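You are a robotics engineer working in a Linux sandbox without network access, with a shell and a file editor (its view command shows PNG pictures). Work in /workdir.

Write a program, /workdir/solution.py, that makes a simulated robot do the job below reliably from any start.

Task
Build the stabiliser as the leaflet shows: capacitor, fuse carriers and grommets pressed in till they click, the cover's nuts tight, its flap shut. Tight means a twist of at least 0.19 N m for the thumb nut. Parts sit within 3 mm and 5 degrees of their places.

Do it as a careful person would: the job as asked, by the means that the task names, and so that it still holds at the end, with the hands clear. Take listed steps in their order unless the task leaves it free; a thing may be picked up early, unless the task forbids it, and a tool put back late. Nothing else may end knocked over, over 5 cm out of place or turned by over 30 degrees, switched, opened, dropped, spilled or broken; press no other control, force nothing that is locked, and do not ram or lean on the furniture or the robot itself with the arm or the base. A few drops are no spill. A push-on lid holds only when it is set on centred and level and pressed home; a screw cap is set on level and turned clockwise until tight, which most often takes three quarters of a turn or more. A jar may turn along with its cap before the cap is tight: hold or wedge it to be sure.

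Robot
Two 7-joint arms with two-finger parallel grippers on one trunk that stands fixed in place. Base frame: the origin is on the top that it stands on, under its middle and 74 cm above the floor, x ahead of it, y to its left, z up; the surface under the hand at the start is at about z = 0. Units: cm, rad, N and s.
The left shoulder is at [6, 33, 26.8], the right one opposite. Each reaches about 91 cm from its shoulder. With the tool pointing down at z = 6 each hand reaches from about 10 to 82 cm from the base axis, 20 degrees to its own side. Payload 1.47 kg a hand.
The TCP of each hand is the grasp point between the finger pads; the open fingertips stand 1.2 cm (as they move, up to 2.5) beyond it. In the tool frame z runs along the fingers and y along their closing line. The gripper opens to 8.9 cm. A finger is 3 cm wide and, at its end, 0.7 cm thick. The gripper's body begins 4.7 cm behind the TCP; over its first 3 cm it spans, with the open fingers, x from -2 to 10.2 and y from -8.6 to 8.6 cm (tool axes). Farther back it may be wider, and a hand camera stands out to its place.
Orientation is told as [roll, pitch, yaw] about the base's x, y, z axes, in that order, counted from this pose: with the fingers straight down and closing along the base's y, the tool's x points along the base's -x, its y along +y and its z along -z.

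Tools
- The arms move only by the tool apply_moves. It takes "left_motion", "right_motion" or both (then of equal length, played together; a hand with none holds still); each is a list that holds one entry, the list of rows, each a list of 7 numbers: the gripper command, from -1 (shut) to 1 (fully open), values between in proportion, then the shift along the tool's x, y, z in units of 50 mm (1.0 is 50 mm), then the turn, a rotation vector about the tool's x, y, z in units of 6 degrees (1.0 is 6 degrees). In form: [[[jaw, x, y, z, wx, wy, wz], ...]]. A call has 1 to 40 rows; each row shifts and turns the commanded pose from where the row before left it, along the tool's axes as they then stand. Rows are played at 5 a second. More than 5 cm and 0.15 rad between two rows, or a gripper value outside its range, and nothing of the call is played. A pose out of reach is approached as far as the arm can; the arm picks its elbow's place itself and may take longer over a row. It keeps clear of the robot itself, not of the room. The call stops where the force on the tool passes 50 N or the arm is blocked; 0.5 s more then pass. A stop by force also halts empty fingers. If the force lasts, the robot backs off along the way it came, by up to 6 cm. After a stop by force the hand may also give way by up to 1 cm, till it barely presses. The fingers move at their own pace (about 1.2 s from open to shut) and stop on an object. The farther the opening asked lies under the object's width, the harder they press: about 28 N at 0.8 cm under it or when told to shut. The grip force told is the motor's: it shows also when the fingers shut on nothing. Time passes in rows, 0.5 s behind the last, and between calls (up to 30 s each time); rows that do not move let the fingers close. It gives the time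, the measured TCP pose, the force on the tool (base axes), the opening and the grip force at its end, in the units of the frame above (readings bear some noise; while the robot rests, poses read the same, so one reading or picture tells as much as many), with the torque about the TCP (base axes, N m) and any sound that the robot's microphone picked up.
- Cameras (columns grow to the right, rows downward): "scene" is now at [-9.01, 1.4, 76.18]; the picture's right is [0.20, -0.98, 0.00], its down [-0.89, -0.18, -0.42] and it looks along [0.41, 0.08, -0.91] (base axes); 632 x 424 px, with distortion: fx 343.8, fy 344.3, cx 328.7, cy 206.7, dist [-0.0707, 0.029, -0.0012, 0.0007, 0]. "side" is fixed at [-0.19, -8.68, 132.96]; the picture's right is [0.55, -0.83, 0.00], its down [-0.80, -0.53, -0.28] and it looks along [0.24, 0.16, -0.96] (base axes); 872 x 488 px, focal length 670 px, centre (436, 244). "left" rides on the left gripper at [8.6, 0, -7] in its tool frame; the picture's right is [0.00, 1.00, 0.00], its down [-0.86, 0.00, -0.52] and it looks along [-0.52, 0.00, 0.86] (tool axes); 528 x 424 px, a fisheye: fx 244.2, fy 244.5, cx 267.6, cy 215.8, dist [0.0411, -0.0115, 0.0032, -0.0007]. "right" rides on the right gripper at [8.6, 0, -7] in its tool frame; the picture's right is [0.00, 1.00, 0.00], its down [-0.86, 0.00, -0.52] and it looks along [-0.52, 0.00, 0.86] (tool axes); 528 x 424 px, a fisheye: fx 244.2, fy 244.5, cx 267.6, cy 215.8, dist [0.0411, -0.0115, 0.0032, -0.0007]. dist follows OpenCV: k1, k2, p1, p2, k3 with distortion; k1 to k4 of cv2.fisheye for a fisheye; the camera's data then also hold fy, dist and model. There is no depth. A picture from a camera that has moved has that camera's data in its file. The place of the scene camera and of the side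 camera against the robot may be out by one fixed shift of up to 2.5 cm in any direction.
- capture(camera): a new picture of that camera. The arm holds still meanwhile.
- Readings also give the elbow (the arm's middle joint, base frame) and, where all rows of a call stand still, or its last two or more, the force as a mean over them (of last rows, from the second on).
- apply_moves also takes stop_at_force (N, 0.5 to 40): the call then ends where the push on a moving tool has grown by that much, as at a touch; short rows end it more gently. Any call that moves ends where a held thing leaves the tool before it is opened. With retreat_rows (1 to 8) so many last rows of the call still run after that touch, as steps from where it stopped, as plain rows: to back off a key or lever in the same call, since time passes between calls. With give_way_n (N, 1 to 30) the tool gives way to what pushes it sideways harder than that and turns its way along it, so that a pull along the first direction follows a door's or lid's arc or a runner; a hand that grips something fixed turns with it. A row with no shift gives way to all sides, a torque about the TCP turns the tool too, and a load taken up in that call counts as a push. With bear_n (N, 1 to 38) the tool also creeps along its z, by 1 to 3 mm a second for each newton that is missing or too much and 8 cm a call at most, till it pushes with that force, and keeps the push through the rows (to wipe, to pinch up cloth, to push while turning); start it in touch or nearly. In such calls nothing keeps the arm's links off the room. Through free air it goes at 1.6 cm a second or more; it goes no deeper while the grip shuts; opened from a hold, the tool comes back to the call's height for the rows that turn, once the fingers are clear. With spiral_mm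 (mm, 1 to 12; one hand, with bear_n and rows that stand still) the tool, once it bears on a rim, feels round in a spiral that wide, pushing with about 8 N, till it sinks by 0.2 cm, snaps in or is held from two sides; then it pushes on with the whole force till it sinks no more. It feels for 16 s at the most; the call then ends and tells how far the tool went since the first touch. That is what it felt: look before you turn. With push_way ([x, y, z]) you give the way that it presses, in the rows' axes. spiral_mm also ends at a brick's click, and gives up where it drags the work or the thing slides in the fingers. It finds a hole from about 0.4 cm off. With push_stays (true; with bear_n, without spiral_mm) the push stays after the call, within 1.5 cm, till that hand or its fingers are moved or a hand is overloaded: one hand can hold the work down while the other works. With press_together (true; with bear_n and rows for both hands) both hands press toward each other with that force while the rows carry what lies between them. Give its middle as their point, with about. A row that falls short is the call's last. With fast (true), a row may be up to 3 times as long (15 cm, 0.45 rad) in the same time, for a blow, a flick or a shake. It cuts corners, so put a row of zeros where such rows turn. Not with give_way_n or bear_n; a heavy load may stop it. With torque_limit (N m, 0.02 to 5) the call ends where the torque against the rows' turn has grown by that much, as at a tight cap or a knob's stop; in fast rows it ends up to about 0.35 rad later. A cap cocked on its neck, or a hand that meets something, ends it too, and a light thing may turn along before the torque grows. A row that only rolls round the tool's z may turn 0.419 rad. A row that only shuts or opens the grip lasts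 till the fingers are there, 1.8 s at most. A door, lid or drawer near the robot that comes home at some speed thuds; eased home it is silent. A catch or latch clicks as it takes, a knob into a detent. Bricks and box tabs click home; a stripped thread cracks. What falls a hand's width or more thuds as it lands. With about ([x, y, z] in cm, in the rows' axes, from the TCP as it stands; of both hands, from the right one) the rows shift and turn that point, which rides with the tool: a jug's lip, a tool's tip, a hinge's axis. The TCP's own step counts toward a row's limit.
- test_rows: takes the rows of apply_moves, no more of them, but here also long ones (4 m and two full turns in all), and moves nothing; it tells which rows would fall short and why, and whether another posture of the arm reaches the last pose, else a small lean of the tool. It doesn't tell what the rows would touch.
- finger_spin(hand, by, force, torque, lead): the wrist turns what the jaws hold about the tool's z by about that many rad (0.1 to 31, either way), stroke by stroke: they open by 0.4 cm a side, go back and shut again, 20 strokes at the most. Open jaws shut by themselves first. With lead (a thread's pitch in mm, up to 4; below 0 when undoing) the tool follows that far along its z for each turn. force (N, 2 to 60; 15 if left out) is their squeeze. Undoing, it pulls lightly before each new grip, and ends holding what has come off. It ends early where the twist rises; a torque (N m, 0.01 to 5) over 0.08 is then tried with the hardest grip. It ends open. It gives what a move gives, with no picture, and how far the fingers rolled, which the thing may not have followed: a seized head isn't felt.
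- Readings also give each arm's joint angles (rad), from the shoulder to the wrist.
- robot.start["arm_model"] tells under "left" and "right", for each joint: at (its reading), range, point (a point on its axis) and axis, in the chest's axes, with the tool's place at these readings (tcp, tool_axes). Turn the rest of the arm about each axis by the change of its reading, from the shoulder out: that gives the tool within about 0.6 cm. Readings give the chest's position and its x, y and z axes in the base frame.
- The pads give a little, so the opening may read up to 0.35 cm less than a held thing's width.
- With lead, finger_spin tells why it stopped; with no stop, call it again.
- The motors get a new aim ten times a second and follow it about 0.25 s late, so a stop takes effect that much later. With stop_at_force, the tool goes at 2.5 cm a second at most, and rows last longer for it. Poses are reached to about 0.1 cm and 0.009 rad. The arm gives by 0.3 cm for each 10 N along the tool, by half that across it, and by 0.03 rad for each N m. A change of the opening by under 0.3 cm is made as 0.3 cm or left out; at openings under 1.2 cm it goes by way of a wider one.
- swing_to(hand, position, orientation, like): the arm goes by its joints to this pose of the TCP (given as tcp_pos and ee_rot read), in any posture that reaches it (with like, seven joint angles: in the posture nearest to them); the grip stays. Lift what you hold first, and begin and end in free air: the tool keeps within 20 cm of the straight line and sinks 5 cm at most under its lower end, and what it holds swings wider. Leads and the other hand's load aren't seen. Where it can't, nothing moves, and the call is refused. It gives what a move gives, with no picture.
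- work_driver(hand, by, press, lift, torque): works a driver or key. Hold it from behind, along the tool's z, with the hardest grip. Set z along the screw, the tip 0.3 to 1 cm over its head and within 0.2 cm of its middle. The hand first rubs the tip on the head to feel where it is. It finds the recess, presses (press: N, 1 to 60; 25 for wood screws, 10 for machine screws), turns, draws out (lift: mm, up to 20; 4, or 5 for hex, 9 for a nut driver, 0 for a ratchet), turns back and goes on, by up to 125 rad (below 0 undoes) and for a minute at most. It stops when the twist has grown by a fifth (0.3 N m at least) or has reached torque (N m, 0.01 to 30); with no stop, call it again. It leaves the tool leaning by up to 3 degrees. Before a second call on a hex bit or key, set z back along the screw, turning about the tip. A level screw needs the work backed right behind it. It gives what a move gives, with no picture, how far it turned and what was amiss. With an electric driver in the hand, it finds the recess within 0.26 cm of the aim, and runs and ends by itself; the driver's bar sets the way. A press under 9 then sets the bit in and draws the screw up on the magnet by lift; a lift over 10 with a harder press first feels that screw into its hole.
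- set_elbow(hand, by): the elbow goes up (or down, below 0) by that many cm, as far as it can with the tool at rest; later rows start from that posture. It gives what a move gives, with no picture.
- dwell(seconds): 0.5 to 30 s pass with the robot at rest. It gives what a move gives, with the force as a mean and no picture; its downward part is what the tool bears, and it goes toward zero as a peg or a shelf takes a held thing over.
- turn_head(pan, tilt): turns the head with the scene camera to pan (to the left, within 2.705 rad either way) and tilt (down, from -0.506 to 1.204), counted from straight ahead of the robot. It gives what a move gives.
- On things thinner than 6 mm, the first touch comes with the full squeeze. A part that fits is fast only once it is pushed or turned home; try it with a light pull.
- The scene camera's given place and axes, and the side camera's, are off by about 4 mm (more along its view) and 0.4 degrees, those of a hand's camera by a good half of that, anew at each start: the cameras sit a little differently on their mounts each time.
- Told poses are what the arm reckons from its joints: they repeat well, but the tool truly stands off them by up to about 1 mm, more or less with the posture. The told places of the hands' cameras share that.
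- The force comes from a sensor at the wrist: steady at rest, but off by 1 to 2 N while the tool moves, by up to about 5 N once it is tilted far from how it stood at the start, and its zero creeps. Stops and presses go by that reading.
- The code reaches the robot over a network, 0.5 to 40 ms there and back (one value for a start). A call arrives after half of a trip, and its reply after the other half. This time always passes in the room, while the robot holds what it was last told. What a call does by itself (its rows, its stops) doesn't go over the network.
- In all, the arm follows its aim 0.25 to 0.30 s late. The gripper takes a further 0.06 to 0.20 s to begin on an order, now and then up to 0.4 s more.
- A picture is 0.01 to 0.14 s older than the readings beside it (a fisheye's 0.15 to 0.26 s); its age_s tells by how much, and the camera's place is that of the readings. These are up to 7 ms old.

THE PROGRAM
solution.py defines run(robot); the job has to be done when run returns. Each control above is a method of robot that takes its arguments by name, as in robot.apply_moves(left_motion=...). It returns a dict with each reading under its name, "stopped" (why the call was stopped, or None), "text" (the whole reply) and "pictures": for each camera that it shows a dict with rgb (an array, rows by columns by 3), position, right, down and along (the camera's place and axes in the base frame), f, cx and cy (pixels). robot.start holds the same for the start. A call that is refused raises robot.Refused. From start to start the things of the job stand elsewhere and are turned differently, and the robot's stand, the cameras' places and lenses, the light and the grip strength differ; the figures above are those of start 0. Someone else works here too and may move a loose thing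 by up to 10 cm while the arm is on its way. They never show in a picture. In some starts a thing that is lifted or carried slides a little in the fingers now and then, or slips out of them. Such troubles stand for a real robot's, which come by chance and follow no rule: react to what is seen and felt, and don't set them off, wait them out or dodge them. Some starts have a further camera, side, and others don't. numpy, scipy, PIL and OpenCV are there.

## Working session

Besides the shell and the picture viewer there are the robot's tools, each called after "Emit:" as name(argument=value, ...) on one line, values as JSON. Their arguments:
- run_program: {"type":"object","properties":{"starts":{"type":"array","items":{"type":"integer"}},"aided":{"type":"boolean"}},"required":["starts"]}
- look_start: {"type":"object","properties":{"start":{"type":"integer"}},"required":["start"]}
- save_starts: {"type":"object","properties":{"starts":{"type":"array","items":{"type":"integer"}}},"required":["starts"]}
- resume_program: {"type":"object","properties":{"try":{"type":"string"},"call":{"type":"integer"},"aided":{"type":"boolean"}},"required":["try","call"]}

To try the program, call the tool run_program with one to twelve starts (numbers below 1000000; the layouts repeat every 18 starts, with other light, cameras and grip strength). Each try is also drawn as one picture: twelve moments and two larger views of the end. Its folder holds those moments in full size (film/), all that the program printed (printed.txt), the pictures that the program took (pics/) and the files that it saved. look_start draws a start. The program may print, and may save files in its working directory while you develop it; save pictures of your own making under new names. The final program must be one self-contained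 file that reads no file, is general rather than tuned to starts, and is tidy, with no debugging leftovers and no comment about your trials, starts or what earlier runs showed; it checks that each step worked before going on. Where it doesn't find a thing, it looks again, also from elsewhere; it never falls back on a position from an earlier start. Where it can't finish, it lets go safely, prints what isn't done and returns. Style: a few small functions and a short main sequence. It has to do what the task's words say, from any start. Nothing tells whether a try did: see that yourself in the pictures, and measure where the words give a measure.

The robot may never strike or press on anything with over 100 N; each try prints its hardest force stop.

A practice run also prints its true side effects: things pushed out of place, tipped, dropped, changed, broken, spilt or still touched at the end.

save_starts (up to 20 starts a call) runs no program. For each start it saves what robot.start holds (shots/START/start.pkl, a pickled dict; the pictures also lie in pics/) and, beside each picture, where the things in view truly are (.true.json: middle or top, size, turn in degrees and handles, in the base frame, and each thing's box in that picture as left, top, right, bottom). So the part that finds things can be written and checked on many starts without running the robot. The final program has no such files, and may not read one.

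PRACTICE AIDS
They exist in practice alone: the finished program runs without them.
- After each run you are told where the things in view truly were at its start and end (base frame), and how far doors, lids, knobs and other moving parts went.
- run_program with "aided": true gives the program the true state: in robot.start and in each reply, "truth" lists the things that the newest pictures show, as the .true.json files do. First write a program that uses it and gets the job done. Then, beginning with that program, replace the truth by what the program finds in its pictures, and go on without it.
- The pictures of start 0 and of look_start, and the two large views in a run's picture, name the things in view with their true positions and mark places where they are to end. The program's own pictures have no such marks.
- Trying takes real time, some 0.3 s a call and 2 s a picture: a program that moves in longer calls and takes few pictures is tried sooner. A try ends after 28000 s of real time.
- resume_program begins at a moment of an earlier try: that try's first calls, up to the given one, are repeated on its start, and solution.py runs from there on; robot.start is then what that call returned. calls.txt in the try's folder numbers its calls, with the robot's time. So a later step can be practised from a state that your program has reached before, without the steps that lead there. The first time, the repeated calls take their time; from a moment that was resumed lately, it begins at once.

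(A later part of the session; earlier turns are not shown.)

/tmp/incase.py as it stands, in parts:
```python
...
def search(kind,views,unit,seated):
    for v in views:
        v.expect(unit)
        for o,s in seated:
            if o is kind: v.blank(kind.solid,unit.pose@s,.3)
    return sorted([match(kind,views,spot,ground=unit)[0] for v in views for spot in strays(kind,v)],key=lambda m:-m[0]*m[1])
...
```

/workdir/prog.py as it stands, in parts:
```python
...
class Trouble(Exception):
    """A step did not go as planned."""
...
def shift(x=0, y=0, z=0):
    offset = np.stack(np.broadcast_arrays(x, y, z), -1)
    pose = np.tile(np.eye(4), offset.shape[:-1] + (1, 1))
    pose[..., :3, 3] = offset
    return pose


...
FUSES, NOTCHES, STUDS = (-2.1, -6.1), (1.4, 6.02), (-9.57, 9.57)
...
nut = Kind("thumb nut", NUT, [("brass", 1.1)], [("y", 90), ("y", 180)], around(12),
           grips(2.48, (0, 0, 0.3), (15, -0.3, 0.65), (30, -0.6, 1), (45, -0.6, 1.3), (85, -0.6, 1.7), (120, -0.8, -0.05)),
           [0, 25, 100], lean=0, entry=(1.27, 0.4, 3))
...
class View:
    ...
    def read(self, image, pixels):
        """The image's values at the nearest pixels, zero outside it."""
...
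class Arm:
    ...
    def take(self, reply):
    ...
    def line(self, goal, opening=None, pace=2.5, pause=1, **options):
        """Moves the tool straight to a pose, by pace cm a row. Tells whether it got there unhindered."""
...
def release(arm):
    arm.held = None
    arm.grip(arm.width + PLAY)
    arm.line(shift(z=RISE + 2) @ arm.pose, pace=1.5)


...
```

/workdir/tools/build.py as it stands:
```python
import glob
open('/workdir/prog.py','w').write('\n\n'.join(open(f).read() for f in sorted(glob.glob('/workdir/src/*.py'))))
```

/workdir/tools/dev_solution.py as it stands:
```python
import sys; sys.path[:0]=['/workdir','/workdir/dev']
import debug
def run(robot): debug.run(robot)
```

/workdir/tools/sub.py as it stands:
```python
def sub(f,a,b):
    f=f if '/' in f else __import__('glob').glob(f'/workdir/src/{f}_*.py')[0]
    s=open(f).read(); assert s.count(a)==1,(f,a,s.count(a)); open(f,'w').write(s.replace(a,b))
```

Emit:
run_program(starts=[1000,1001,1002,1003,1004,1005,1006,1007,1008], aided=false)

```text
start 1000: the program ran to its end; ended at 1211 s after 512 calls; force stops 0; side effects: none; picture: runs/030_start1000/film.png
truly, at the start (base frame, cm): stabiliser case middle [22.4, -5.9, 4.1], turned 42.0 degrees; painted cover middle [25.6, -40.5, 3.1], turned -123.0 degrees; capacitor middle [24.0, 15.6, 2.3], turned -36.0 degrees; fuse carrier middle [47.8, -14.6, 1.0], turned 102.0 degrees; fuse carrier middle [44.2, -18.7, 1.0], turned -138.0 degrees; cable grommet middle [43.2, -11.9, 1.2], turned -1.0 degrees; cable grommet middle [37.6, 21.4, 1.2], turned 109.0 degrees; thumb nut middle [43.9, -28.0, 0.7], turned 108.0 degrees; thumb nut middle [38.0, -10.2, 0.7], turned 167.0 degrees; punch holder middle [45.1, 35.0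, 2.8], turned -90.0 degrees; stripper plate middle [35.6, 30.0, 0.5], turned -90.0 degrees; die plate middle [26.6, 30.0, 0.7], turned -90.0 degrees; fuse flap middle [25.0, -33.9, 4.7], turned to 115.0 degrees (shut 0.0, open 110.0); leaflet middle [64.1, -11.7, 13.3], turned -88.0 degrees; leaflet middle [62.5, 50.0, 13.3], turned -90.0 degrees
truly, at the end (base frame, cm): stabiliser case middle [26.4, -5.8, 4.1], turned 87.0 degrees; painted cover middle [26.3, -5.8, 8.0], turned -3.0 degrees; capacitor middle [25.3, 1.0, 3.1], turned -34.0 degrees; fuse carrier middle [26.3, -7.9, 4.1], turned 87.0 degrees; fuse carrier middle [26.1, -11.9, 4.1], turned -93.0 degrees; cable grommet middle [31.3, -4.7, 4.5], turned 87.0 degrees; cable grommet middle [31.5, -0.1, 4.5], turned 87.0 degrees; thumb nut middle [43.9, -28.0, 0.7], turned 108.0 degrees; thumb nut middle [25.9, -15.4, 7.6], turned 145.0 degrees
truly, parts that move: fuse flap turns from 0 (shut) to 110 (open) degrees: 115 at the start, 115 to 115 on the way, 115 at the end
Stopped: the nut does not come tight. Not done: thumb nut 1, thumb nut 2, flap.

start 1001: the program ran to its end; ended at 1086 s after 426 calls; force stops 0; side effects: none; picture: runs/030_start1001/film.png
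truly, at the start (base frame, cm): stabiliser case middle [31.9, 8.6, 4.1], turned 81.0 degrees; painted cover middle [35.9, -38.8, 3.1], turned 47.0 degrees; capacitor middle [19.8, 14.5, 2.3], turned 110.0 degrees; fuse carrier middle [21.1, -8.0, 1.0], turned -175.0 degrees; fuse carrier middle [30.7, -8.5, 1.0], turned -2.0 degrees; cable grommet middle [16.1, 4.3, 1.2], turned 103.0 degrees; cable grommet middle [17.9, -0.1, 1.2], turned 138.0 degrees; thumb nut middle [44.0, -10.8, 0.7], turned 22.0 degrees; thumb nut middle [43.2, -19.7, 0.7], turned -7.0 degrees; leaflet middle [59.2, 3.8, 13.3], turned -88.0 degrees; fuse flap middle [35.3, -45.4, 4.8], turned to 115.0 degrees (shut 0.0, open 110.0); stripper plate middle [35.6, 40.0, 0.5], turned -90.0 degrees; die plate middle [26.6, 40.0, 0.7], turned -90.0 degrees; punch holder middle [45.1, 45.0, 2.8], turned -90.0 degrees
truly, at the end (base frame, cm): stabiliser case middle [31.7, 8.6, 4.1], turned 104.0 degrees; painted cover middle [31.6, 8.6, 8.0], turned 14.0 degrees; capacitor middle [28.8, 14.8, 3.1], turned 122.0 degrees; fuse carrier middle [32.3, 6.5, 4.1], turned -76.0 degrees; fuse carrier middle [33.2, 2.6, 4.1], turned 104.0 degrees; cable grommet middle [36.1, 11.1, 4.5], turned 104.0 degrees; cable grommet middle [35.0, 15.5, 4.5], turned 104.0 degrees; thumb nut middle [29.5, 17.9, 7.6], turned 20.0 degrees; thumb nut middle [34.0, -0.8, 7.6], turned -26.0 degrees
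truly, parts that move: fuse flap turns from 0 (shut) to 110 (open) degrees: 115 at the start, -0 to 115 on the way, -0 at the end

start 1002: the program ran to its end; ended at 1088 s after 430 calls; force stops 0; side effects: none; picture: runs/030_start1002/film.png
truly, at the start (base frame, cm): stabiliser case middle [32.5, 6.6, 4.1], turned -97.0 degrees; painted cover middle [31.1, -32.5, 3.3], turned 102.0 degrees; capacitor middle [42.2, 1.5, 2.3], turned -19.0 degrees; fuse carrier middle [40.5, 24.6, 1.0], turned -108.0 degrees; fuse carrier middle [51.3, 22.3, 1.0], turned -16.0 degrees; cable grommet middle [32.6, -8.4, 1.2], turned -80.0 degrees; cable grommet middle [18.9, 14.4, 1.2], turned 131.0 degrees; thumb nut middle [47.8, 5.0, 0.7], turned 32.0 degrees; thumb nut middle [41.2, -13.0, 0.7], turned 99.0 degrees; punch holder middle [45.1, 45.0, 2.8], turned -90.0 degrees; stripper plate middle [35.6, 40.0, 0.5], turned -90.0 degrees; fuse flap middle [36.0, -36.1, 6.1], turned to 109.9 degrees (shut 0.0, open 110.0); die plate middle [26.6, 40.0, 0.7], turned -90.0 degrees; leaflet middle [66.8, 6.2, 13.3], turned -86.0 degrees; leaflet middle [62.4, 60.0, 13.3], turned -90.0 degrees
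truly, at the end (base frame, cm): stabiliser case middle [32.5, 6.6, 4.1], turned -97.0 degrees; painted cover middle [32.5, 6.6, 8.0], turned 173.0 degrees; capacitor middle [33.0, -0.3, 3.1], turned 35.0 degrees; fuse carrier middle [32.8, 8.7, 4.1], turned 83.0 degrees; fuse carrier middle [33.2, 12.7, 4.1], turned 83.0 degrees; cable grommet middle [27.5, 5.8, 4.5], turned -97.0 degrees; cable grommet middle [26.9, 1.2, 4.5], turned -97.0 degrees; thumb nut middle [31.3, -2.9, 7.6], turned 29.0 degrees; thumb nut middle [33.6, 16.1, 7.6], turned 178.0 degrees
truly, parts that move: fuse flap turns from 0 (shut) to 110 (open) degrees: 109.9 at the start, -0 to 113.7 on the way, -0 at the end

start 1003: the program ran to its end; ended at 1053 s after 401 calls; force stops 0; side effects: none; picture: runs/030_start1003/film.png
truly, at the start (base frame, cm): stabiliser case middle [19.2, 6.7, 4.1], turned 103.0 degrees; painted cover middle [26.4, -24.0, 3.2], turned 1.0 degrees; capacitor middle [28.4, 29.9, 2.3], turned 170.0 degrees; fuse carrier middle [34.9, -11.2, 1.0], turned -160.0 degrees; fuse carrier middle [38.3, -3.2, 1.0], turned 19.0 degrees; cable grommet middle [23.8, 29.2, 1.2], turned 14.0 degrees; cable grommet middle [30.3, 37.7, 1.2], turned 75.0 degrees; thumb nut middle [36.9, 7.8, 0.7], turned -29.0 degrees; thumb nut middle [43.1, -42.6, 0.7], turned 124.0 degrees; leaflet middle [58.7, 4.4, 13.3], turned -93.0 degrees; punch holder middle [40.1, 50.0, 2.8], turned -90.0 degrees; stripper plate middle [30.6, 45.0, 0.5], turned -90.0 degrees; fuse flap middle [21.6, -27.9, 5.8], turned to 110.7 degrees (shut 0.0, open 110.0); die plate middle [21.6, 45.0, 0.7], turned -90.0 degrees; leaflet middle [57.5, 65.0, 13.3], turned -90.0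 degrees
truly, at the end (base frame, cm): stabiliser case middle [23.1, 6.8, 4.1], turned 126.0 degrees; painted cover middle [23.0, 6.8, 8.0], turned 36.0 degrees; capacitor middle [18.0, 11.5, 3.1], turned 139.0 degrees; fuse carrier middle [24.3, 5.1, 4.2], turned -54.0 degrees; fuse carrier middle [26.7, 1.9, 4.1], turned 126.0 degrees; cable grommet middle [23.5, 14.5, 4.5], turned -55.0 degrees; cable grommet middle [26.2, 10.8, 4.5], turned -55.0 degrees; thumb nut middle [28.7, -1.0, 7.6], turned -58.0 degrees; thumb nut middle [17.5, 14.6, 7.6], turned -152.0 degrees
truly, parts that move: fuse flap turns from 0 (shut) to 110 (open) degrees: 110.7 at the start, -0 to 114.8 on the way, -0 at the end

start 1004: the program ran to its end; ended at 1083 s after 402 calls; force stops 0; side effects: none; picture: runs/030_start1004/film.png
truly, at the start (base frame, cm): stabiliser case middle [20.4, -11.1, 4.1], turned 4.0 degrees; painted cover middle [33.1, -38.1, 2.9], turned 92.0 degrees; capacitor middle [37.3, 5.8, 2.3], turned -100.0 degrees; fuse carrier middle [45.0, 32.5, 1.0], turned 46.0 degrees; fuse carrier middle [16.7, 10.1, 1.0], turned 13.0 degrees; cable grommet middle [25.7, 9.5, 1.2], turned 164.0 degrees; cable grommet middle [32.4, 5.1, 1.2], turned 140.0 degrees; thumb nut middle [49.2, -26.1, 0.7], turned -33.0 degrees; thumb nut middle [43.6, -10.6, 0.7], turned -23.0 degrees; leaflet middle [60.7, -1.5, 13.3], turned -92.0 degrees; fuse flap middle [37.3, -43.3, 4.4], turned to 115.0 degrees (shut 0.0, open 110.0); stripper plate middle [35.6, 40.0, 0.5], turned -90.0 degrees; die plate middle [26.6, 40.0, 0.7], turned -90.0 degrees; punch holder middle [45.1, 45.0, 2.8], turned -90.0 degrees
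truly, at the end (base frame, cm): stabiliser case middle [24.4, -7.9, 4.1], turned 1.0 degrees; painted cover middle [24.4, -7.9, 8.0], turned -89.0 degrees; capacitor middle [31.2, -6.3, 3.1], turned -103.0 degrees; fuse carrier middle [18.3, -7.9, 4.2], turned -179.0 degrees; fuse carrier middle [22.3, -7.9, 4.2], turned 1.0 degrees; cable grommet middle [30.5, -12.6, 4.5], turned -179.0 degrees; cable grommet middle [25.9, -12.7, 4.5], turned -179.0 degrees; thumb nut middle [34.0, -7.7, 7.6], turned -12.0 degrees; thumb nut middle [14.8, -8.1, 7.6], turned 30.0 degrees
truly, parts that move: fuse flap turns from 0 (shut) to 110 (open) degrees: 115 at the start, -0 to 115 on the way, -0 at the end

start 1005: the program ran to its end; ended at 1051 s after 374 calls; force stops 0; side effects: none; picture: runs/030_start1005/film.png
truly, at the start (base frame, cm): stabiliser case middle [24.1, 0.1, 4.1], turned -89.0 degrees; painted cover middle [37.3, -28.5, 2.5], turned -108.0 degrees; capacitor middle [35.4, 9.2, 2.3], turned 113.0 degrees; fuse carrier middle [38.5, 30.8, 1.0], turned -109.0 degrees; fuse carrier middle [36.4, 18.9, 1.0], turned -136.0 degrees; cable grommet middle [17.9, 16.3, 1.2], turned 76.0 degrees; cable grommet middle [10.5, -3.0, 1.2], turned 143.0 degrees; thumb nut middle [43.3, 1.7, 0.7], turned 75.0 degrees; thumb nut middle [46.6, -15.8, 0.7], turned 74.0 degrees; fuse flap middle [35.1, -22.4, 4.9], turned to 115.0 degrees (shut 0.0, open 110.0); leaflet middle [61.4, -8.0, 13.3], turned -90.0 degrees; stripper plate middle [35.6, 40.0, 0.5], turned -90.0 degrees; die plate middle [26.6, 40.0, 0.7], turned -90.0 degrees; punch holder middle [45.1, 45.0, 2.8], turned -90.0 degrees
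truly, at the end (base frame, cm): stabiliser case middle [24.0, 0.1, 4.1], turned -89.0 degrees; painted cover middle [24.0, 0.1, 8.0], turned -179.0 degrees; capacitor middle [25.5, -6.7, 3.1], turned -173.0 degrees; fuse carrier middle [24.0, 2.2, 4.2], turned -89.0 degrees; fuse carrier middle [24.0, 6.2, 4.2], turned -89.0 degrees; cable grommet middle [19.2, -6.0, 4.5], turned 91.0 degrees; cable grommet middle [19.1, -1.4, 4.5], turned 90.0 degrees; thumb nut middle [23.9, 9.7, 7.6], turned 126.0 degrees; thumb nut middle [24.1, -9.5, 7.6], turned 45.0 degrees
truly, parts that move: fuse flap turns from 0 (shut) to 110 (open) degrees: 115 at the start, -0 to 115 on the way, -0 at the end

start 1006: the program ran to its end; ended at 1774 s after 742 calls; force stops 0; side effects: none; picture: runs/030_start1006/film.png
truly, at the start (base frame, cm): stabiliser case middle [24.8, -12.5, 4.1], turned -14.0 degrees; painted cover middle [26.9, -38.1, 2.6], turned 86.0 degrees; capacitor middle [26.2, 2.1, 2.3], turned 155.0 degrees; fuse carrier middle [29.9, 16.1, 1.0], turned -79.0 degrees; fuse carrier middle [16.3, 14.8, 1.0], turned 18.0 degrees; cable grommet middle [38.4, 19.1, 1.2], turned -87.0 degrees; cable grommet middle [48.2, -20.6, 1.2], turned -63.0 degrees; thumb nut middle [46.0, -43.0, 0.7], turned -61.0 degrees; thumb nut middle [43.9, -22.4, 0.7], turned 14.0 degrees; fuse flap middle [30.5, -43.4, 5.0], turned to 115.0 degrees (shut 0.0, open 110.0); punch holder middle [45.1, 35.0, 2.8], turned -90.0 degrees; stripper plate middle [35.6, 30.0, 0.5], turned -90.0 degrees; leaflet middle [65.0, -9.4, 13.3], turned -83.0 degrees; die plate middle [26.6, 30.0, 0.7], turned -90.0 degrees
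truly, at the end (base frame, cm): stabiliser case middle [32.6, -12.5, 4.1], turned -37.0 degrees; painted cover middle [32.6, -12.4, 8.0], turned -127.0 degrees; capacitor middle [38.9, -15.5, 3.1], turned -158.0 degrees; fuse carrier middle [31.0, -11.3, 4.1], turned -37.0 degrees; fuse carrier middle [27.8, -8.9, 4.1], turned -37.0 degrees; cable grommet middle [34.5, -20.0, 4.5], turned -37.0 degrees; cable grommet middle [30.8, -17.3, 4.5], turned -37.0 degrees; thumb nut middle [24.9, -6.8, 7.6], turned -13.0 degrees; thumb nut middle [40.3, -18.3, 7.6], turned 0.0 degrees
truly, parts that move: fuse flap turns from 0 (shut) to 110 (open) degrees: 115 at the start, -0 to 115 on the way, -0 at the end

start 1007: the program ran to its end; ended at 1369 s after 500 calls; force stops 0; side effects: none; picture: runs/030_start1007/film.png
truly, at the start (base frame, cm): stabiliser case middle [34.8, -12.6, 4.1], turned -92.0 degrees; painted cover middle [31.2, -44.5, 2.8], turned 108.0 degrees; capacitor middle [25.8, 3.3, 2.3], turned 39.0 degrees; fuse carrier middle [25.1, -9.4, 1.0], turned -43.0 degrees; fuse carrier middle [3.9, 23.9, 1.0], turned 90.0 degrees; cable grommet middle [11.9, 0.9, 1.2], turned 128.0 degrees; cable grommet middle [35.4, 5.2, 1.2], turned -49.0 degrees; thumb nut middle [0.8, -18.7, 0.7], turned 101.0 degrees; thumb nut middle [28.8, -39.0, 0.7], turned 162.0 degrees; leaflet middle [56.1, 0.8, 13.3], turned -96.0 degrees; fuse flap middle [36.6, -48.4, 4.4], turned to 115.0 degrees (shut 0.0, open 110.0)
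truly, at the end (base frame, cm): stabiliser case middle [34.8, -12.6, 4.1], turned -92.0 degrees; painted cover middle [34.8, -12.6, 8.0], turned 178.0 degrees; capacitor middle [36.0, -19.4, 3.1], turned 128.0 degrees; fuse carrier middle [34.9, -10.5, 4.1], turned 88.0 degrees; fuse carrier middle [35.1, -6.5, 4.1], turned 88.0 degrees; cable grommet middle [29.9, -13.8, 4.5], turned -92.0 degrees; cable grommet middle [29.7, -18.4, 4.5], turned -92.0 degrees; thumb nut middle [34.5, -22.2, 7.6], turned -72.0 degrees; thumb nut middle [35.1, -3.0, 7.6], turned -134.0 degrees
truly, parts that move: fuse flap turns from 0 (shut) to 110 (open) degrees: 115 at the start, -0 to 115 on the way, -0 at the end

start 1008: the program ran to its end; ended at 1088 s after 411 calls; force stops 0; side effects: none; picture: runs/030_start1008/film.png
truly, at the start (base frame, cm): stabiliser case middle [29.7, 15.8, 4.1], turned -96.0 degrees; painted cover middle [26.4, -23.3, 3.3], turned -98.0 degrees; capacitor middle [30.5, 32.0, 2.3], turned -99.0 degrees; fuse carrier middle [21.2, 38.6, 1.0], turned -146.0 degrees; fuse carrier middle [37.7, 13.3, 1.0], turned -37.0 degrees; cable grommet middle [15.1, 10.0, 1.2], turned 45.0 degrees; cable grommet middle [44.1, -0.6, 1.2], turned -75.0 degrees; thumb nut middle [35.4, -2.3, 0.7], turned 5.0 degrees; thumb nut middle [19.6, 7.4, 0.7], turned -75.0 degrees; punch holder middle [45.1, 55.0, 2.8], turned -90.0 degrees; stripper plate middle [35.6, 50.0, 0.5], turned -90.0 degrees; leaflet middle [64.8, 18.7, 13.3], turned -87.0 degrees; die plate middle [26.6, 50.0, 0.7], turned -90.0 degrees; fuse flap middle [23.0, -17.6, 4.7], turned to 112.6 degrees (shut 0.0, open 110.0); leaflet middle [62.4, 70.0, 13.3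], turned -90.0 degrees
truly, at the end (base frame, cm): stabiliser case middle [29.8, 15.8, 4.1], turned -118.0 degrees; painted cover middle [29.8, 15.7, 8.0], turned 152.0 degrees; capacitor middle [27.8, 9.1, 3.1], turned 22.0 degrees; fuse carrier middle [30.8, 17.6, 4.1], turned 62.0 degrees; fuse carrier middle [32.7, 21.1, 4.1], turned -118.0 degrees; cable grommet middle [24.8, 16.8, 4.5], turned -119.0 degrees; cable grommet middle [22.7, 12.8, 4.5], turned 61.0 degrees; thumb nut middle [34.4, 24.2, 7.6], turned -69.0 degrees; thumb nut middle [25.2, 7.3, 7.6], turned -97.0 degrees
truly, parts that move: fuse flap turns from 0 (shut) to 110 (open) degrees: 112.6 at the start, -0 to 115 on the way, -0 at the end
```

```bash
cd /workdir && cp solution.py /tmp/solution_030.py; tail -45 runs/030_start1000/calls.txt; ls runs/030_start1000 runs/030_start1000/pics | tail -12; for d in runs/030*; do echo $d $(grep finger_spin $d/calls.txt | awk '{printf "%s ", $2}'); done
```

```text
468 953.1 s dwell
469 953.1 s capture
470 956.0 s swing_to
471 957.1 s dwell
472 957.1 s capture
473 958.6 s swing_to
474 959.9 s swing_to
475 960.9 s dwell
476 961.0 s capture
477 962.8 s swing_to
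478 963.8 s dwell
479 963.9 s capture
480 970.2 s swing_to
481 971.2 s dwell
482 971.3 s capture
483 980.8 s swing_to
484 981.8 s dwell
485 981.9 s capture
486 986.4 s swing_to
487 987.4 s dwell
488 987.5 s capture
489 993.9 s swing_to
490 996.7 s swing_to
491 997.7 s dwell
492 997.8 s capture
493 1000.4 s apply_moves
494 1003.1 s apply_moves
495 1004.9 s apply_moves
496 1006.9 s apply_moves
497 1008.2 s swing_to
498 1009.2 s dwell
499 1009.2 s capture
500 1010.5 s apply_moves
501 1015.3 s apply_moves
502 1017.9 s apply_moves
503 1020.1 s apply_moves
504 1021.4 s apply_moves
505 1083.3 s finger_spin
506 1145.4 s finger_spin
507 1180.7 s finger_spin
508 1192.9 s finger_spin
509 1205.1 s finger_spin
510 1206.4 s apply_moves
511 1208.6 s apply_moves
512 1210.9 s swing_to
532_right.json
532_right.png
536_right.json
536_right.png
539_right.json
539_right.png
542_right.json
542_right.png
546_left.json
546_left.png
553_left.json
553_left.png
runs/030_start1000 1083.3 1145.4 1180.7 1192.9 1205.1
runs/030_start1001 762.2 823.2 857.7 971.7 1032.6 1057.1
runs/030_start1002 770.8 832.2 855.8 965.3 1026.2 1059.9
runs/030_start1003 716.0 778.3 813.5 927.3 989.7 1024.6
runs/030_start1004 749.6 812.5 846.5 963.9 1026.9 1051.4
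runs/030_start1005 654.6 716.5 752.4 925.1 987.8 1023.8
runs/030_start1006 1448.8 1510.5 1536.1 1647.8 1709.7 1745.1
runs/030_start1007 957.0 1019.2 1054.8 1232.6 1294.0 1318.4
runs/030_start1008 765.6 826.7 862.1 973.3 1035.5 1058.8
```

```bash
cd /workdir && for d in runs/02[4-9]*; do [ -f $d/log.txt ] && python - "$d" <<'E'
import sys,re
L=open(sys.argv[1]+'/log.txt').read().split('\n')
out=[];z0=None;short=None
for i,l in enumerate(L):
    m=re.search(r'PROBE screw_on 3N end \[\s*(\S+)\s+(\S+)\s+(\S+?)\s*\]',l)
    if m:
        short=float(m.group(3)); 
        p=re.search(r'p=\[\S+, \S+, (\S+)\]',L[i-1]); z0=float(p.group(1))-short; out.append(f'| s{short:.2f}')
    if ' finge ' in l:
        z=float(re.search(r'p=\[\S+, \S+, (\S+)\]',l).group(1)); r=re.search(r'rolled: (\S+?)\'',l).group(1)
        out.append(f"{z-z0:.2f}/{float(r):.0f}{'T' if 'rose to' in l else 'S' if 'STOP' in l else ''}")
print(sys.argv[1][5:],*out)
E
done
```

```text
024_start36 | s0.62 0.26/19 -0.08/16 -0.13/3T | s0.54 0.15/21 0.11/16 0.07/1T
024_start39 | s0.68 0.30/19 -0.02/16 -0.10/3T | s0.57 0.24/21 -0.03/15 -0.12/2T
024_start44 | s0.62 0.26/21 -0.01/16 -0.08/1T | s0.62 0.26/18 -0.16/16 -0.26/3T
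024_start45 | s0.63 0.30/20 0.13/16 0.00/2T | s0.50 0.06/19 -0.25/16 -0.25/4T
024_start46 | s0.63 0.46/17 0.32/16 0.26/5T | s0.61 0.18/18 -0.17/16 -0.27/4T
024_start47 | s0.28 0.03/16 -0.21/16 -0.39/5T | s0.65 0.10/21 -0.21/16 -0.35/3T
024_start50 | s0.60 0.28/17 -0.16/16 -0.32/5T | s0.46 -0.01/21 -0.30/16 -0.38/2T
024_start52 | s0.65 0.39/18 0.28/16 0.35/4T 0.33/0T
024_start53 | s0.23 | s0.59 0.27/21 0.06/16 -0.03/2T | s0.61 0.30/17 0.06/16 0.01/5T
025_start37
025_start38
025_start40
025_start41
025_start42
025_start43
025_start48
025_start49
025_start51
026_start37
026_start38
026_start40
026_start41
026_start42
026_start43
026_start48
026_start49
026_start51
027_start37 | s0.55 0.30/17 0.03/16 -0.08/5T | s0.52 0.08/21 -0.16/16 -0.24/1T
027_start38 | s0.65 0.24/17 -0.13/16 -0.20/4T | s0.44 0.09/21 -0.20/16 -0.20/1T
027_start40 | s0.59 0.24/19 0.04/16 -0.13/3T | s0.63 0.47/20 0.32/16 0.27/2T
027_start41 | s0.48 0.02/18 -0.24/16 -0.36/4T | s0.60 0.35/16 0.11/16 -0.11/6T
027_start42 | s0.58 0.20/19 -0.08/16 -0.19/4T | s0.59 0.19/19 -0.12/16 -0.25/3T
027_start43 | s0.58 0.16/19 -0.13/16 -0.24/2T | s0.59 0.17/20 -0.15/16 -0.21/3T
027_start48
027_start49 | s0.50 0.16/18 -0.24/16 -0.39/4T | s0.42 0.21/18 -0.03/16 -0.14/4T
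027_start51 | s0.59 0.31/17 0.16/16 0.08/5T | s0.34 0.37/17 0.24/16 0.13/5T
028_start54 | s0.63 0.43/21 0.27/16 0.29/2T | s0.52 0.18/21 -0.14/16 -0.26/2T
028_start57 | s0.49 0.12/19 -0.35/15 -0.50/4T | s0.67 0.27/21 -0.06/16 -0.15/1T
028_start62 | s0.62 0.34/19 0.08/16 -0.02/4T | s0.62 0.30/17 -0.05/16 -0.15/5T
028_start63
028_start64 | s0.81 0.49/17 0.31/16 0.27/5T | s0.64 0.37/18 0.08/16 -0.04/4T
028_start65 | s0.56 0.14/21 -0.06/16 -0.15/1T | s0.73 0.31/20 0.18/15 0.08/6T
028_start68 | s0.61 0.37/17 0.08/16 -0.11/5T | s0.53 0.08/20 -0.29/16 -0.36/2T
028_start70 | s0.59 0.38/19 0.23/16 0.14/3T | s0.52 0.06/18 -0.19/16 -0.28/3T
028_start71 | s0.66 0.32/16 -0.07/16 -0.15/6T | s0.58 0.28/20 -0.04/16 -0.06/2T
029_start55 | s0.66 0.35/17 0.13/16 0.03/5T | s0.63 0.23/19 -0.17/16 -0.27/4T
029_start56 | s0.34 0.01/19 -0.41/16 -0.43/2T | s0.53 0.22/19 0.04/16 -0.07/3T
029_start58 | s0.61 0.23/19 -0.14/16 -0.27/3T | s0.56 0.40/20 0.20/16 0.22/2T
029_start59 | s0.61 0.27/19 -0.03/16 -0.24/4T | s0.62 0.23/20 -0.11/16 -0.21/2T
029_start60 | s0.55 0.44/19 0.13/16 0.14/4T | s0.67 0.49/19 0.12/16 0.09/2T
029_start61 | s0.49 0.15/21 -0.15/16 -0.24/3T | s0.61 0.27/20 -0.03/16 -0.04/3T
029_start63 | s0.62 0.35/17 0.13/16 0.03/5T | s0.52 0.30/16 0.05/16 0.04/5T
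029_start66 | s0.58 0.28/20 0.08/16 0.07/2T | s0.57 0.22/18 -0.06/16 -0.23/4T
029_start67 | s0.55 0.25/17 0.02/16 -0.23/5T | s0.59 0.42/19 0.17/15 0.13/3T
```

```bash
cd /workdir && cat > solution.py <<'E'
def run(robot):
    print(robot.start['left_tcp_pos'], robot.start['left_gripper_width'], robot.start['stopped'])
    for torque in (0.24, 0.24, 0.24, 0.22):
        r = robot.finger_spin(hand='left', by=31, force=15, torque=torque, lead=1)
        print(r['left_tcp_pos'], r['stopped'], {k: v for k, v in r.items() if not k.startswith(('left', 'right', 'chest', 'head', 'text', 'pictures', 'truth'))})
E
```

```text
(no output)
```

Emit:
resume_program(try="030_start1000", call=504, aided=true)

```text
start 1000: the program ran to its end; ended at 1192 s after 4 calls; force stops 0; side effects: none; picture: runs/031_start1000/film.png
truly, at the start (base frame, cm): stabiliser case middle [22.4, -5.9, 4.1], turned 42.0 degrees; painted cover middle [25.6, -40.5, 3.1], turned -123.0 degrees; capacitor middle [24.0, 15.6, 2.3], turned -36.0 degrees; fuse carrier middle [47.8, -14.6, 1.0], turned 102.0 degrees; fuse carrier middle [44.2, -18.7, 1.0], turned -138.0 degrees; cable grommet middle [43.2, -11.9, 1.2], turned -1.0 degrees; cable grommet middle [37.6, 21.4, 1.2], turned 109.0 degrees; thumb nut middle [43.9, -28.0, 0.7], turned 108.0 degrees; thumb nut middle [38.0, -10.2, 0.7], turned 167.0 degrees; punch holder middle [45.1, 35.0, 2.8], turned -90.0 degrees; stripper plate middle [35.6, 30.0, 0.5], turned -90.0 degrees; die plate middle [26.6, 30.0, 0.7], turned -90.0 degrees; fuse flap middle [25.0, -33.9, 4.7], turned to 115.0 degrees (shut 0.0, open 110.0); leaflet middle [64.1, -11.7, 13.3], turned -88.0 degrees; leaflet middle [62.5, 50.0,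 13.3], turned -90.0 degrees
truly, at the end (base frame, cm): stabiliser case middle [26.4, -5.8, 4.1], turned 87.0 degrees; painted cover middle [26.3, -5.8, 8.0], turned -3.0 degrees; capacitor middle [25.3, 1.0, 3.1], turned -34.0 degrees; fuse carrier middle [26.3, -7.9, 4.1], turned 87.0 degrees; fuse carrier middle [26.1, -11.9, 4.1], turned -93.0 degrees; cable grommet middle [31.3, -4.7, 4.5], turned 88.0 degrees; cable grommet middle [31.5, -0.1, 4.5], turned 87.0 degrees; thumb nut middle [43.9, -28.0, 0.7], turned 108.0 degrees; thumb nut middle [25.9, -15.4, 7.6], turned 144.0 degrees; fuse flap middle [21.0, -9.5, 10.3], turned to 115.0 degrees (shut 0.0, open 110.0); leaflet middle [64.1, -11.7, 13.3], turned -88.0 degrees
truly, parts that move: fuse flap turns from 0 (shut) to 110 (open) degrees: 115 at the start, 115 to 115 on the way, 115 at the end
[25.94, -15.41, 10.39] 2.48 stopped in row 4 (left hand): the force on the tool changed by as much as was asked; the commanded pose now lies on the row's line, as far along as the tool got
[25.95, -15.46, 10.31] None {'stopped': None, 'time_s': 1083.0, 'fingers rolled': 16.581, 'strokes': 6}
[25.93, -15.43, 10.43] None {'stopped': None, 'time_s': 1145.0, 'fingers rolled': 16.232, 'strokes': 6}
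[25.9, -15.44, 10.47] the twist at the wrist rose to the torque asked for {'stopped': 'the twist at the wrist rose to the torque asked for', 'time_s': 1180.0, 'fingers rolled': 4.939, 'strokes': 4}
[25.89, -15.44, 10.46] the twist at the wrist rose to the torque asked for {'stopped': 'the twist at the wrist rose to the torque asked for', 'time_s': 1192.2, 'fingers rolled': 0.017, 'strokes': 2}
```

```bash
cd /workdir && PYTHONPATH=tools python - <<'E'
from sub import sub
sub('i','''    """Sets a nut on its stud and spins it down until the wrist feels more twist than the job asks for."""''',
'''    """Sets a nut on its stud and spins it down the thread until the wrist feels more twist than the job asks for.

    The fingers creep along the nut as they grip it anew, so they are brought level with it between spins."""''')
sub('i','''    arm.held = None
    for torque in (0.24, 0.24, 0.24, 0.22, 0.21):
        arm.take(arm.robot.finger_spin(hand=arm.side, by=31, force=15, torque=torque, lead=1))
        if arm.width < 2.4:
            raise Trouble("the nut fell off")
        if "rose to the torque" in (arm.reply["stopped"] or "") and arm.pose[2, 3] < height + 0.35:
            return release(arm)
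''','''    arm.held, home, thread = None, (seat @ kind.holds[0][1])[2, 3], THREAD
    for torque in (0.24, 0.24, 0.24, 0.24, 0.22, 0.21):
        arm.take(arm.robot.finger_spin(hand=arm.side, by=31, force=15, torque=torque, lead=10 * PITCH))
        thread -= PITCH * arm.reply["fingers rolled"] / (2 * np.pi)
        if arm.width < 2.4:
            raise Trouble("the nut fell off")
        if "rose to the torque" in (arm.reply["stopped"] or "") and thread < THREAD / 3:
            return release(arm)
        arm.line(shift(z=home + max(thread, 0) - arm.pose[2, 3]) @ arm.pose, arm.width, pace=0.1, stop_at_force=4)
''')
sub('b','''FUSES, NOTCHES, STUDS = (-2.1, -6.1), (1.4, 6.02), (-9.57, 9.57)
''','''FUSES, NOTCHES, STUDS = (-2.1, -6.1), (1.4, 6.02), (-9.57, 9.57)
THREAD, PITCH = 0.6, 0.1
''')
E
python tools/build.py; cp tools/dev_solution.py solution.py; tools/py - <<'E'
import prog as P
print((P.shift(0,0,6.9)@P.nut.holds[0][1])[2,3], 10*P.PITCH)
E
sed -n 1,200p runs/030_start1006/calls.txt | awk '{print $4}' | uniq -c | head -0
```

```text
9.683286263016903 1.0
```

Emit:
run_program(starts=[1000,1006,1009,1010,1011,1012,1013,1014,1015], aided=true)

```text
start 1000: the program ran to its end; ended at 1484 s after 667 calls; force stops 0; side effects: none; picture: runs/032_start1000/film.png
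truly, at the start (base frame, cm): stabiliser case middle [22.4, -5.9, 4.1], turned 42.0 degrees; painted cover middle [25.6, -40.5, 3.1], turned -123.0 degrees; capacitor middle [24.0, 15.6, 2.3], turned -36.0 degrees; fuse carrier middle [47.8, -14.6, 1.0], turned 102.0 degrees; fuse carrier middle [44.2, -18.7, 1.0], turned -138.0 degrees; cable grommet middle [43.2, -11.9, 1.2], turned -1.0 degrees; cable grommet middle [37.6, 21.4, 1.2], turned 109.0 degrees; thumb nut middle [43.9, -28.0, 0.7], turned 108.0 degrees; thumb nut middle [38.0, -10.2, 0.7], turned 167.0 degrees; punch holder middle [45.1, 35.0, 2.8], turned -90.0 degrees; stripper plate middle [35.6, 30.0, 0.5], turned -90.0 degrees; die plate middle [26.6, 30.0, 0.7], turned -90.0 degrees; fuse flap middle [25.0, -33.9, 4.7], turned to 115.0 degrees (shut 0.0, open 110.0); leaflet middle [64.1, -11.7, 13.3], turned -88.0 degrees; leaflet middle [62.5, 50.0, 13.3], turned -90.0 degrees
truly, at the end (base frame, cm): stabiliser case middle [26.4, -5.8, 4.1], turned 87.0 degrees; painted cover middle [26.3, -5.8, 8.0], turned -3.0 degrees; capacitor middle [25.3, 1.0, 3.1], turned -36.0 degrees; fuse carrier middle [26.3, -7.9, 4.1], turned -93.0 degrees; fuse carrier middle [26.1, -11.9, 4.1], turned 87.0 degrees; cable grommet middle [31.6, -0.1, 4.5], turned 87.0 degrees; cable grommet middle [31.3, -4.7, 4.5], turned 87.0 degrees; thumb nut middle [26.9, 3.8, 7.6], turned 60.0 degrees; thumb nut middle [25.9, -15.4, 7.6], turned 134.0 degrees
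truly, parts that move: fuse flap turns from 0 (shut) to 110 (open) degrees: 115 at the start, -0 to 115 on the way, -0 at the end

start 1006: the program ran to its end; ended at 1073 s after 396 calls; force stops 0; side effects: none; picture: runs/032_start1006/film.png
truly, at the start (base frame, cm): stabiliser case middle [24.8, -12.5, 4.1], turned -14.0 degrees; painted cover middle [26.9, -38.1, 2.6], turned 86.0 degrees; capacitor middle [26.2, 2.1, 2.3], turned 155.0 degrees; fuse carrier middle [29.9, 16.1, 1.0], turned -79.0 degrees; fuse carrier middle [16.3, 14.8, 1.0], turned 18.0 degrees; cable grommet middle [38.4, 19.1, 1.2], turned -87.0 degrees; cable grommet middle [48.2, -20.6, 1.2], turned -63.0 degrees; thumb nut middle [46.0, -43.0, 0.7], turned -61.0 degrees; thumb nut middle [43.9, -22.4, 0.7], turned 14.0 degrees; fuse flap middle [30.5, -43.4, 5.0], turned to 115.0 degrees (shut 0.0, open 110.0); punch holder middle [45.1, 35.0, 2.8], turned -90.0 degrees; stripper plate middle [35.6, 30.0, 0.5], turned -90.0 degrees; leaflet middle [65.0, -9.4, 13.3], turned -83.0 degrees; die plate middle [26.6, 30.0, 0.7], turned -90.0 degrees
truly, at the end (base frame, cm): stabiliser case middle [28.6, -12.8, 4.1], turned -37.0 degrees; painted cover middle [28.7, -12.9, 8.0], turned -127.0 degrees; capacitor middle [34.9, -15.7, 3.1], turned 34.0 degrees; fuse carrier middle [26.9, -11.5, 4.2], turned -37.0 degrees; fuse carrier middle [23.7, -9.1, 4.2], turned -37.0 degrees; cable grommet middle [30.5, -20.3, 4.5], turned -37.0 degrees; cable grommet middle [26.8, -17.5, 4.5], turned -37.0 degrees; thumb nut middle [20.9, -7.1, 7.6], turned -46.0 degrees; thumb nut middle [36.3, -18.5, 7.6], turned 14.0 degrees
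truly, parts that move: fuse flap turns from 0 (shut) to 110 (open) degrees: 115 at the start, -0 to 115 on the way, -0 at the end

start 1009: the program ran to its end; ended at 1062 s after 382 calls; force stops 0; side effects: none; picture: runs/032_start1009/film.png
truly, at the start (base frame, cm): stabiliser case middle [25.0, 11.9, 4.1], turned 56.0 degrees; painted cover middle [47.2, -28.6, 2.1], turned 139.0 degrees; capacitor middle [31.6, 33.3, 2.3], turned -72.0 degrees; fuse carrier middle [43.1, 8.2, 1.0], turned 51.0 degrees; fuse carrier middle [36.7, 4.9, 1.0], turned -4.0 degrees; cable grommet middle [6.2, 19.9, 1.2], turned 73.0 degrees; cable grommet middle [42.3, 40.4, 1.2], turned 170.0 degrees; thumb nut middle [43.0, -3.8, 0.7], turned -87.0 degrees; thumb nut middle [51.7, -2.3, 0.7], turned -95.0 degrees; punch holder middle [45.1, 55.0, 2.8], turned -90.0 degrees; stripper plate middle [35.6, 50.0, 0.5], turned -90.0 degrees; leaflet middle [64.7, 13.9, 13.3], turned -89.0 degrees; leaflet middle [62.4, 70.0, 13.3], turned -90.0 degrees; die plate middle [26.6, 50.0, 0.7], turned -90.0 degrees
truly, at the end (base frame, cm): stabiliser case middle [25.1, 11.8, 4.1], turned 56.0 degrees; painted cover middle [25.2, 11.8, 8.0], turned -34.0 degrees; capacitor middle [27.7, 18.2, 3.1], turned -24.0 degrees; fuse carrier middle [23.9, 10.1, 4.1], turned 56.0 degrees; fuse carrier middle [21.7, 6.7, 4.1], turned 56.0 degrees; cable grommet middle [29.9, 10.2, 4.5], turned -124.0 degrees; cable grommet middle [32.5, 14.1, 4.5], turned 56.0 degrees; thumb nut middle [19.7, 3.9, 7.6], turned -152.0 degrees; thumb nut middle [30.5, 19.8, 7.6], turned -113.0 degrees
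truly, parts that move: fuse flap turns from 0 (shut) to 110 (open) degrees: 114.1 at the start, -0 to 115 on the way, -0 at the end

start 1010: the program ran to its end; ended at 981 s after 360 calls; force stops 0; side effects: none; picture: runs/032_start1010/film.png
truly, at the start (base frame, cm): stabiliser case middle [23.5, -5.2, 4.1], turned 144.0 degrees; painted cover middle [45.6, -45.4, 2.1], turned -158.0 degrees; capacitor middle [28.6, 10.7, 2.3], turned -139.0 degrees; fuse carrier middle [41.0, 21.1, 2.4], turned -78.0 degrees; fuse carrier middle [22.2, 23.8, 1.0], turned 136.0 degrees; cable grommet middle [39.6, 32.4, 1.2], turned 33.0 degrees; cable grommet middle [41.4, -6.3, 1.2], turned 157.0 degrees; thumb nut middle [40.4, -16.0, 0.7], turned 9.0 degrees; thumb nut middle [50.1, -19.3, 0.7], turned 38.0 degrees; leaflet middle [61.2, 13.5, 13.3], turned -94.0 degrees; punch holder middle [45.1, 45.0, 2.8], turned -90.0 degrees; stripper plate middle [35.6, 40.0, 0.5], turned -90.0 degrees; die plate middle [26.6, 40.0, 0.7], turned -90.0 degrees; fuse flap middle [48.7, -39.8, 4.4], turned to 114.1 degrees (shut 0.0, open 110.0)
truly, at the end (base frame, cm): stabiliser case middle [23.5, -5.1, 4.1], turned 144.0 degrees; painted cover middle [23.4, -5.1, 8.0], turned 54.0 degrees; capacitor middle [17.2, -2.3, 3.1], turned 150.0 degrees; fuse carrier middle [28.5, -8.7, 4.2], turned 144.0 degrees; fuse carrier middle [25.2, -6.3, 4.1], turned 144.0 degrees; cable grommet middle [21.5, 2.3, 4.5], turned -36.0 degrees; cable grommet middle [25.2, -0.4, 4.5], turned 144.0 degrees; thumb nut middle [31.3, -10.7, 7.6], turned 5.0 degrees; thumb nut middle [15.7, 0.5, 7.6], turned 74.0 degrees
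truly, parts that move: fuse flap turns from 0 (shut) to 110 (open) degrees: 114.1 at the start, -0 to 115 on the way, -0 at the end

start 1011: the program ran to its end; ended at 1041 s after 379 calls; force stops 0; side effects: none; picture: runs/032_start1011/film.png
truly, at the start (base frame, cm): stabiliser case middle [20.9, 13.0, 4.1], turned -89.0 degrees; painted cover middle [27.8, -34.6, 2.1], turned 144.0 degrees; capacitor middle [32.8, 8.0, 2.3], turned -139.0 degrees; fuse carrier middle [8.6, 21.7, 1.0], turned 160.0 degrees; fuse carrier middle [8.6, 8.8, 1.0], turned -47.0 degrees; cable grommet middle [34.7, 41.5, 1.2], turned 119.0 degrees; cable grommet middle [30.7, 18.2, 1.2], turned 54.0 degrees; thumb nut middle [30.1, -8.6, 0.7], turned -153.0 degrees; thumb nut middle [36.1, -17.1, 0.7], turned 41.0 degrees; leaflet middle [53.4, 16.9, 13.3], turned -89.0 degrees; punch holder middle [35.1, 55.0, 2.8], turned -90.0 degrees; fuse flap middle [34.2, -34.3, 4.4], turned to 114.1 degrees (shut 0.0, open 110.0); stripper plate middle [25.6, 50.0, 0.5], turned -90.0 degrees; die plate middle [16.6, 50.0, 0.7], turned -90.0 degrees
truly, at the end (base frame, cm): stabiliser case middle [20.8, 13.0, 4.1], turned -90.0 degrees; painted cover middle [20.9, 13.1, 8.0], turned -180.0 degrees; capacitor middle [22.3, 6.2, 3.1], turned -78.0 degrees; fuse carrier middle [20.9, 15.1, 4.1], turned 90.0 degrees; fuse carrier middle [20.8, 19.1, 4.1], turned 90.0 degrees; cable grommet middle [16.0, 11.6, 4.5], turned -89.0 degrees; cable grommet middle [16.0, 7.0, 4.5], turned 90.0 degrees; thumb nut middle [20.8, 22.6, 7.6], turned 126.0 degrees; thumb nut middle [20.9, 3.4, 7.6], turned 19.0 degrees
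truly, parts that move: fuse flap turns from 0 (shut) to 110 (open) degrees: 114.1 at the start, -0 to 115 on the way, -0 at the end

start 1012: the program ran to its end; ended at 967 s after 352 calls; force stops 0; side effects: none; picture: runs/032_start1012/film.png
truly, at the start (base frame, cm): stabiliser case middle [32.3, 5.6, 4.1], turned 3.0 degrees; painted cover middle [45.4, -29.9, 2.1], turned 52.0 degrees; capacitor middle [27.9, 33.4, 2.3], turned -177.0 degrees; fuse carrier middle [42.4, -4.1, 1.0], turned -78.0 degrees; fuse carrier middle [34.3, 31.8, 1.0], turned 0.0 degrees; cable grommet middle [44.7, 34.9, 1.2], turned -104.0 degrees; cable grommet middle [20.9, 27.7, 1.2], turned 51.0 degrees; thumb nut middle [37.4, -13.9, 0.7], turned 108.0 degrees; thumb nut middle [43.8, -15.3, 0.7], turned 62.0 degrees; punch holder middle [45.1, 55.0, 2.8], turned -90.0 degrees; stripper plate middle [35.6, 50.0, 0.5], turned -90.0 degrees; leaflet middle [64.4, 18.9, 13.3], turned -91.0 degrees; die plate middle [26.6, 50.0, 0.7], turned -90.0 degrees; leaflet middle [62.5, 70.0, 13.3], turned -90.0 degrees; fuse flap middle [45.5, -36.3, 4.4], turned to 114.1 degrees (shut 0.0, open 110.0)
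truly, at the end (base frame, cm): stabiliser case middle [32.2, 5.5, 4.1], turned 3.0 degrees; painted cover middle [32.2, 5.6, 8.0], turned -87.0 degrees; capacitor middle [38.9, 7.3, 3.1], turned 167.0 degrees; fuse carrier middle [26.1, 5.3, 4.2], turned 3.0 degrees; fuse carrier middle [30.1, 5.4, 4.2], turned 3.0 degrees; cable grommet middle [38.4, 1.0, 4.5], turned -177.0 degrees; cable grommet middle [33.8, 0.8, 4.5], turned 3.0 degrees; thumb nut middle [22.6, 5.0, 7.6], turned -175.0 degrees; thumb nut middle [41.8, 6.1, 7.6], turned 70.0 degrees
truly, parts that move: fuse flap turns from 0 (shut) to 110 (open) degrees: 114.1 at the start, -0 to 115 on the way, -0 at the end

start 1013: the program ran to its end; ended at 1458 s after 613 calls; force stops 0; side effects: none; picture: runs/032_start1013/film.png
truly, at the start (base frame, cm): stabiliser case middle [6.5, 14.9, 4.1], turned -164.0 degrees; painted cover middle [38.4, -33.3, 2.8], turned -171.0 degrees; capacitor middle [36.4, -13.3, 2.3], turned -68.0 degrees; fuse carrier middle [35.9, -0.8, 1.0], turned -105.0 degrees; fuse carrier middle [24.3, 18.8, 1.0], turned 4.0 degrees; cable grommet middle [33.4, -3.9, 1.2], turned -4.0 degrees; cable grommet middle [44.5, -1.9, 1.2], turned -75.0 degrees; thumb nut middle [21.5, -45.7, 0.7], turned 156.0 degrees; fuse flap middle [41.8, -28.7, 5.9], turned to 105.7 degrees (shut 0.0, open 110.0); leaflet middle [59.7, 6.5, 13.3], turned -94.0 degrees; stripper plate middle [30.6, 35.0, 0.5], turned -90.0 degrees; punch holder middle [40.1, 40.0, 2.8], turned -90.0 degrees; die plate middle [21.6, 35.0, 0.7], turned -90.0 degrees
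truly, at the end (base frame, cm): stabiliser case middle [18.2, 7.1, 4.1], turned 150.0 degrees; painted cover middle [18.2, 7.2, 8.0], turned 60.0 degrees; capacitor middle [11.6, 9.3, 3.1], turned -168.0 degrees; fuse carrier middle [23.5, 4.1, 4.2], turned 150.0 degrees; fuse carrier middle [20.1, 6.1, 4.1], turned 150.0 degrees; cable grommet middle [19.4, 12.0, 4.5], turned -29.0 degrees; cable grommet middle [15.4, 14.3, 4.5], turned 151.0 degrees; thumb nut middle [26.6, 2.4, 7.6], turned 140.0 degrees; thumb nut middle [9.9, 11.9, 7.6], turned 86.0 degrees
truly, parts that move: fuse flap turns from 0 (shut) to 110 (open) degrees: 105.7 at the start, -0 to 110.2 on the way, -0 at the end

start 1014: the program ran to its end; ended at 1575 s after 705 calls; force stops 0; side effects: none; picture: runs/032_start1014/film.png
truly, at the start (base frame, cm): stabiliser case middle [16.6, -16.2, 4.1], turned 10.0 degrees; painted cover middle [18.0, -49.0, 2.4], turned -114.0 degrees; capacitor middle [37.4, -17.7, 2.3], turned -82.0 degrees; fuse carrier middle [15.3, -2.4, 1.0], turned -120.0 degrees; fuse carrier middle [28.3, 8.7, 1.0], turned 122.0 degrees; cable grommet middle [25.6, 5.7, 1.2], turned 6.0 degrees; cable grommet middle [48.7, -5.8, 1.2], turned 10.0 degrees; thumb nut middle [26.4, -60.3, 0.7], turned 99.0 degrees; thumb nut middle [57.4, -46.1, 0.7], turned -76.0 degrees; fuse flap middle [16.3, -42.8, 4.6], turned to 112.8 degrees (shut 0.0, open 110.0); leaflet middle [63.4, -15.2, 13.3], turned -96.0 degrees; stripper plate middle [35.6, 20.0, 0.5], turned -90.0 degrees; die plate middle [26.6, 20.0, 0.7], turned -90.0 degrees; punch holder middle [45.1, 25.0, 2.8], turned -90.0 degrees
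truly, at the end (base frame, cm): stabiliser case middle [24.7, -16.3, 4.1], turned -59.0 degrees; painted cover middle [24.7, -16.3, 8.0], turned -149.0 degrees; capacitor middle [29.3, -21.4, 3.1], turned 9.0 degrees; fuse carrier middle [21.6, -11.0, 4.1], turned -59.0 degrees; fuse carrier middle [23.7, -14.4, 4.1], turned -59.0 degrees; cable grommet middle [21.2, -19.9, 4.5], turned -59.0 degrees; cable grommet middle [23.5, -23.9, 4.5], turned 120.0 degrees; thumb nut middle [19.8, -8.0, 7.6], turned -141.0 degrees; thumb nut middle [29.5, -24.5, 7.6], turned -40.0 degrees
truly, parts that move: fuse flap turns from 0 (shut) to 110 (open) degrees: 112.8 at the start, -0 to 115 on the way, -0 at the end

start 1015: the program ran to its end; ended at 1763 s after 723 calls; force stops 0; side effects: none; picture: runs/032_start1015/film.png
truly, at the start (base frame, cm): stabiliser case middle [31.2, 0.4, 4.1], turned -102.0 degrees; painted cover middle [47.3, -33.6, 2.1], turned 92.0 degrees; capacitor middle [16.4, 11.5, 2.3], turned -85.0 degrees; fuse carrier middle [24.7, 29.6, 1.0], turned -75.0 degrees; fuse carrier middle [28.0, 14.5, 1.0], turned -129.0 degrees; cable grommet middle [34.8, 27.1, 1.2], turned -28.0 degrees; cable grommet middle [17.0, 21.5, 1.2], turned -102.0 degrees; thumb nut middle [44.3, -9.8, 0.7], turned 75.0 degrees; thumb nut middle [47.2, -15.3, 0.7], turned 37.0 degrees; leaflet middle [63.2, 7.4, 13.3], turned -86.0 degrees; stripper plate middle [35.6, 45.0, 0.5], turned -90.0 degrees; fuse flap middle [51.5, -38.4, 4.4], turned to 114.1 degrees (shut 0.0, open 110.0); punch holder middle [45.1, 50.0, 2.8], turned -90.0 degrees; die plate middle [26.6, 45.0, 0.7], turned -90.0 degrees
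truly, at the end (base frame, cm): stabiliser case middle [31.2, 0.4, 4.1], turned -102.0 degrees; painted cover middle [31.2, 0.5, 8.0], turned 168.0 degrees; capacitor middle [31.2, -6.5, 3.1], turned 146.0 degrees; fuse carrier middle [31.7, 2.5, 4.2], turned -102.0 degrees; fuse carrier middle [32.5, 6.4, 4.1], turned -102.0 degrees; cable grommet middle [26.1, 0.1, 4.5], turned -102.0 degrees; cable grommet middle [25.2, -4.4, 4.5], turned -102.0 degrees; thumb nut middle [33.1, 9.8, 7.6], turned -172.0 degrees; thumb nut middle [29.2, -9.0, 7.6], turned 81.0 degrees
truly, parts that move: fuse flap turns from 0 (shut) to 110 (open) degrees: 114.1 at the start, -0 to 114.2 on the way, -0 at the end
```

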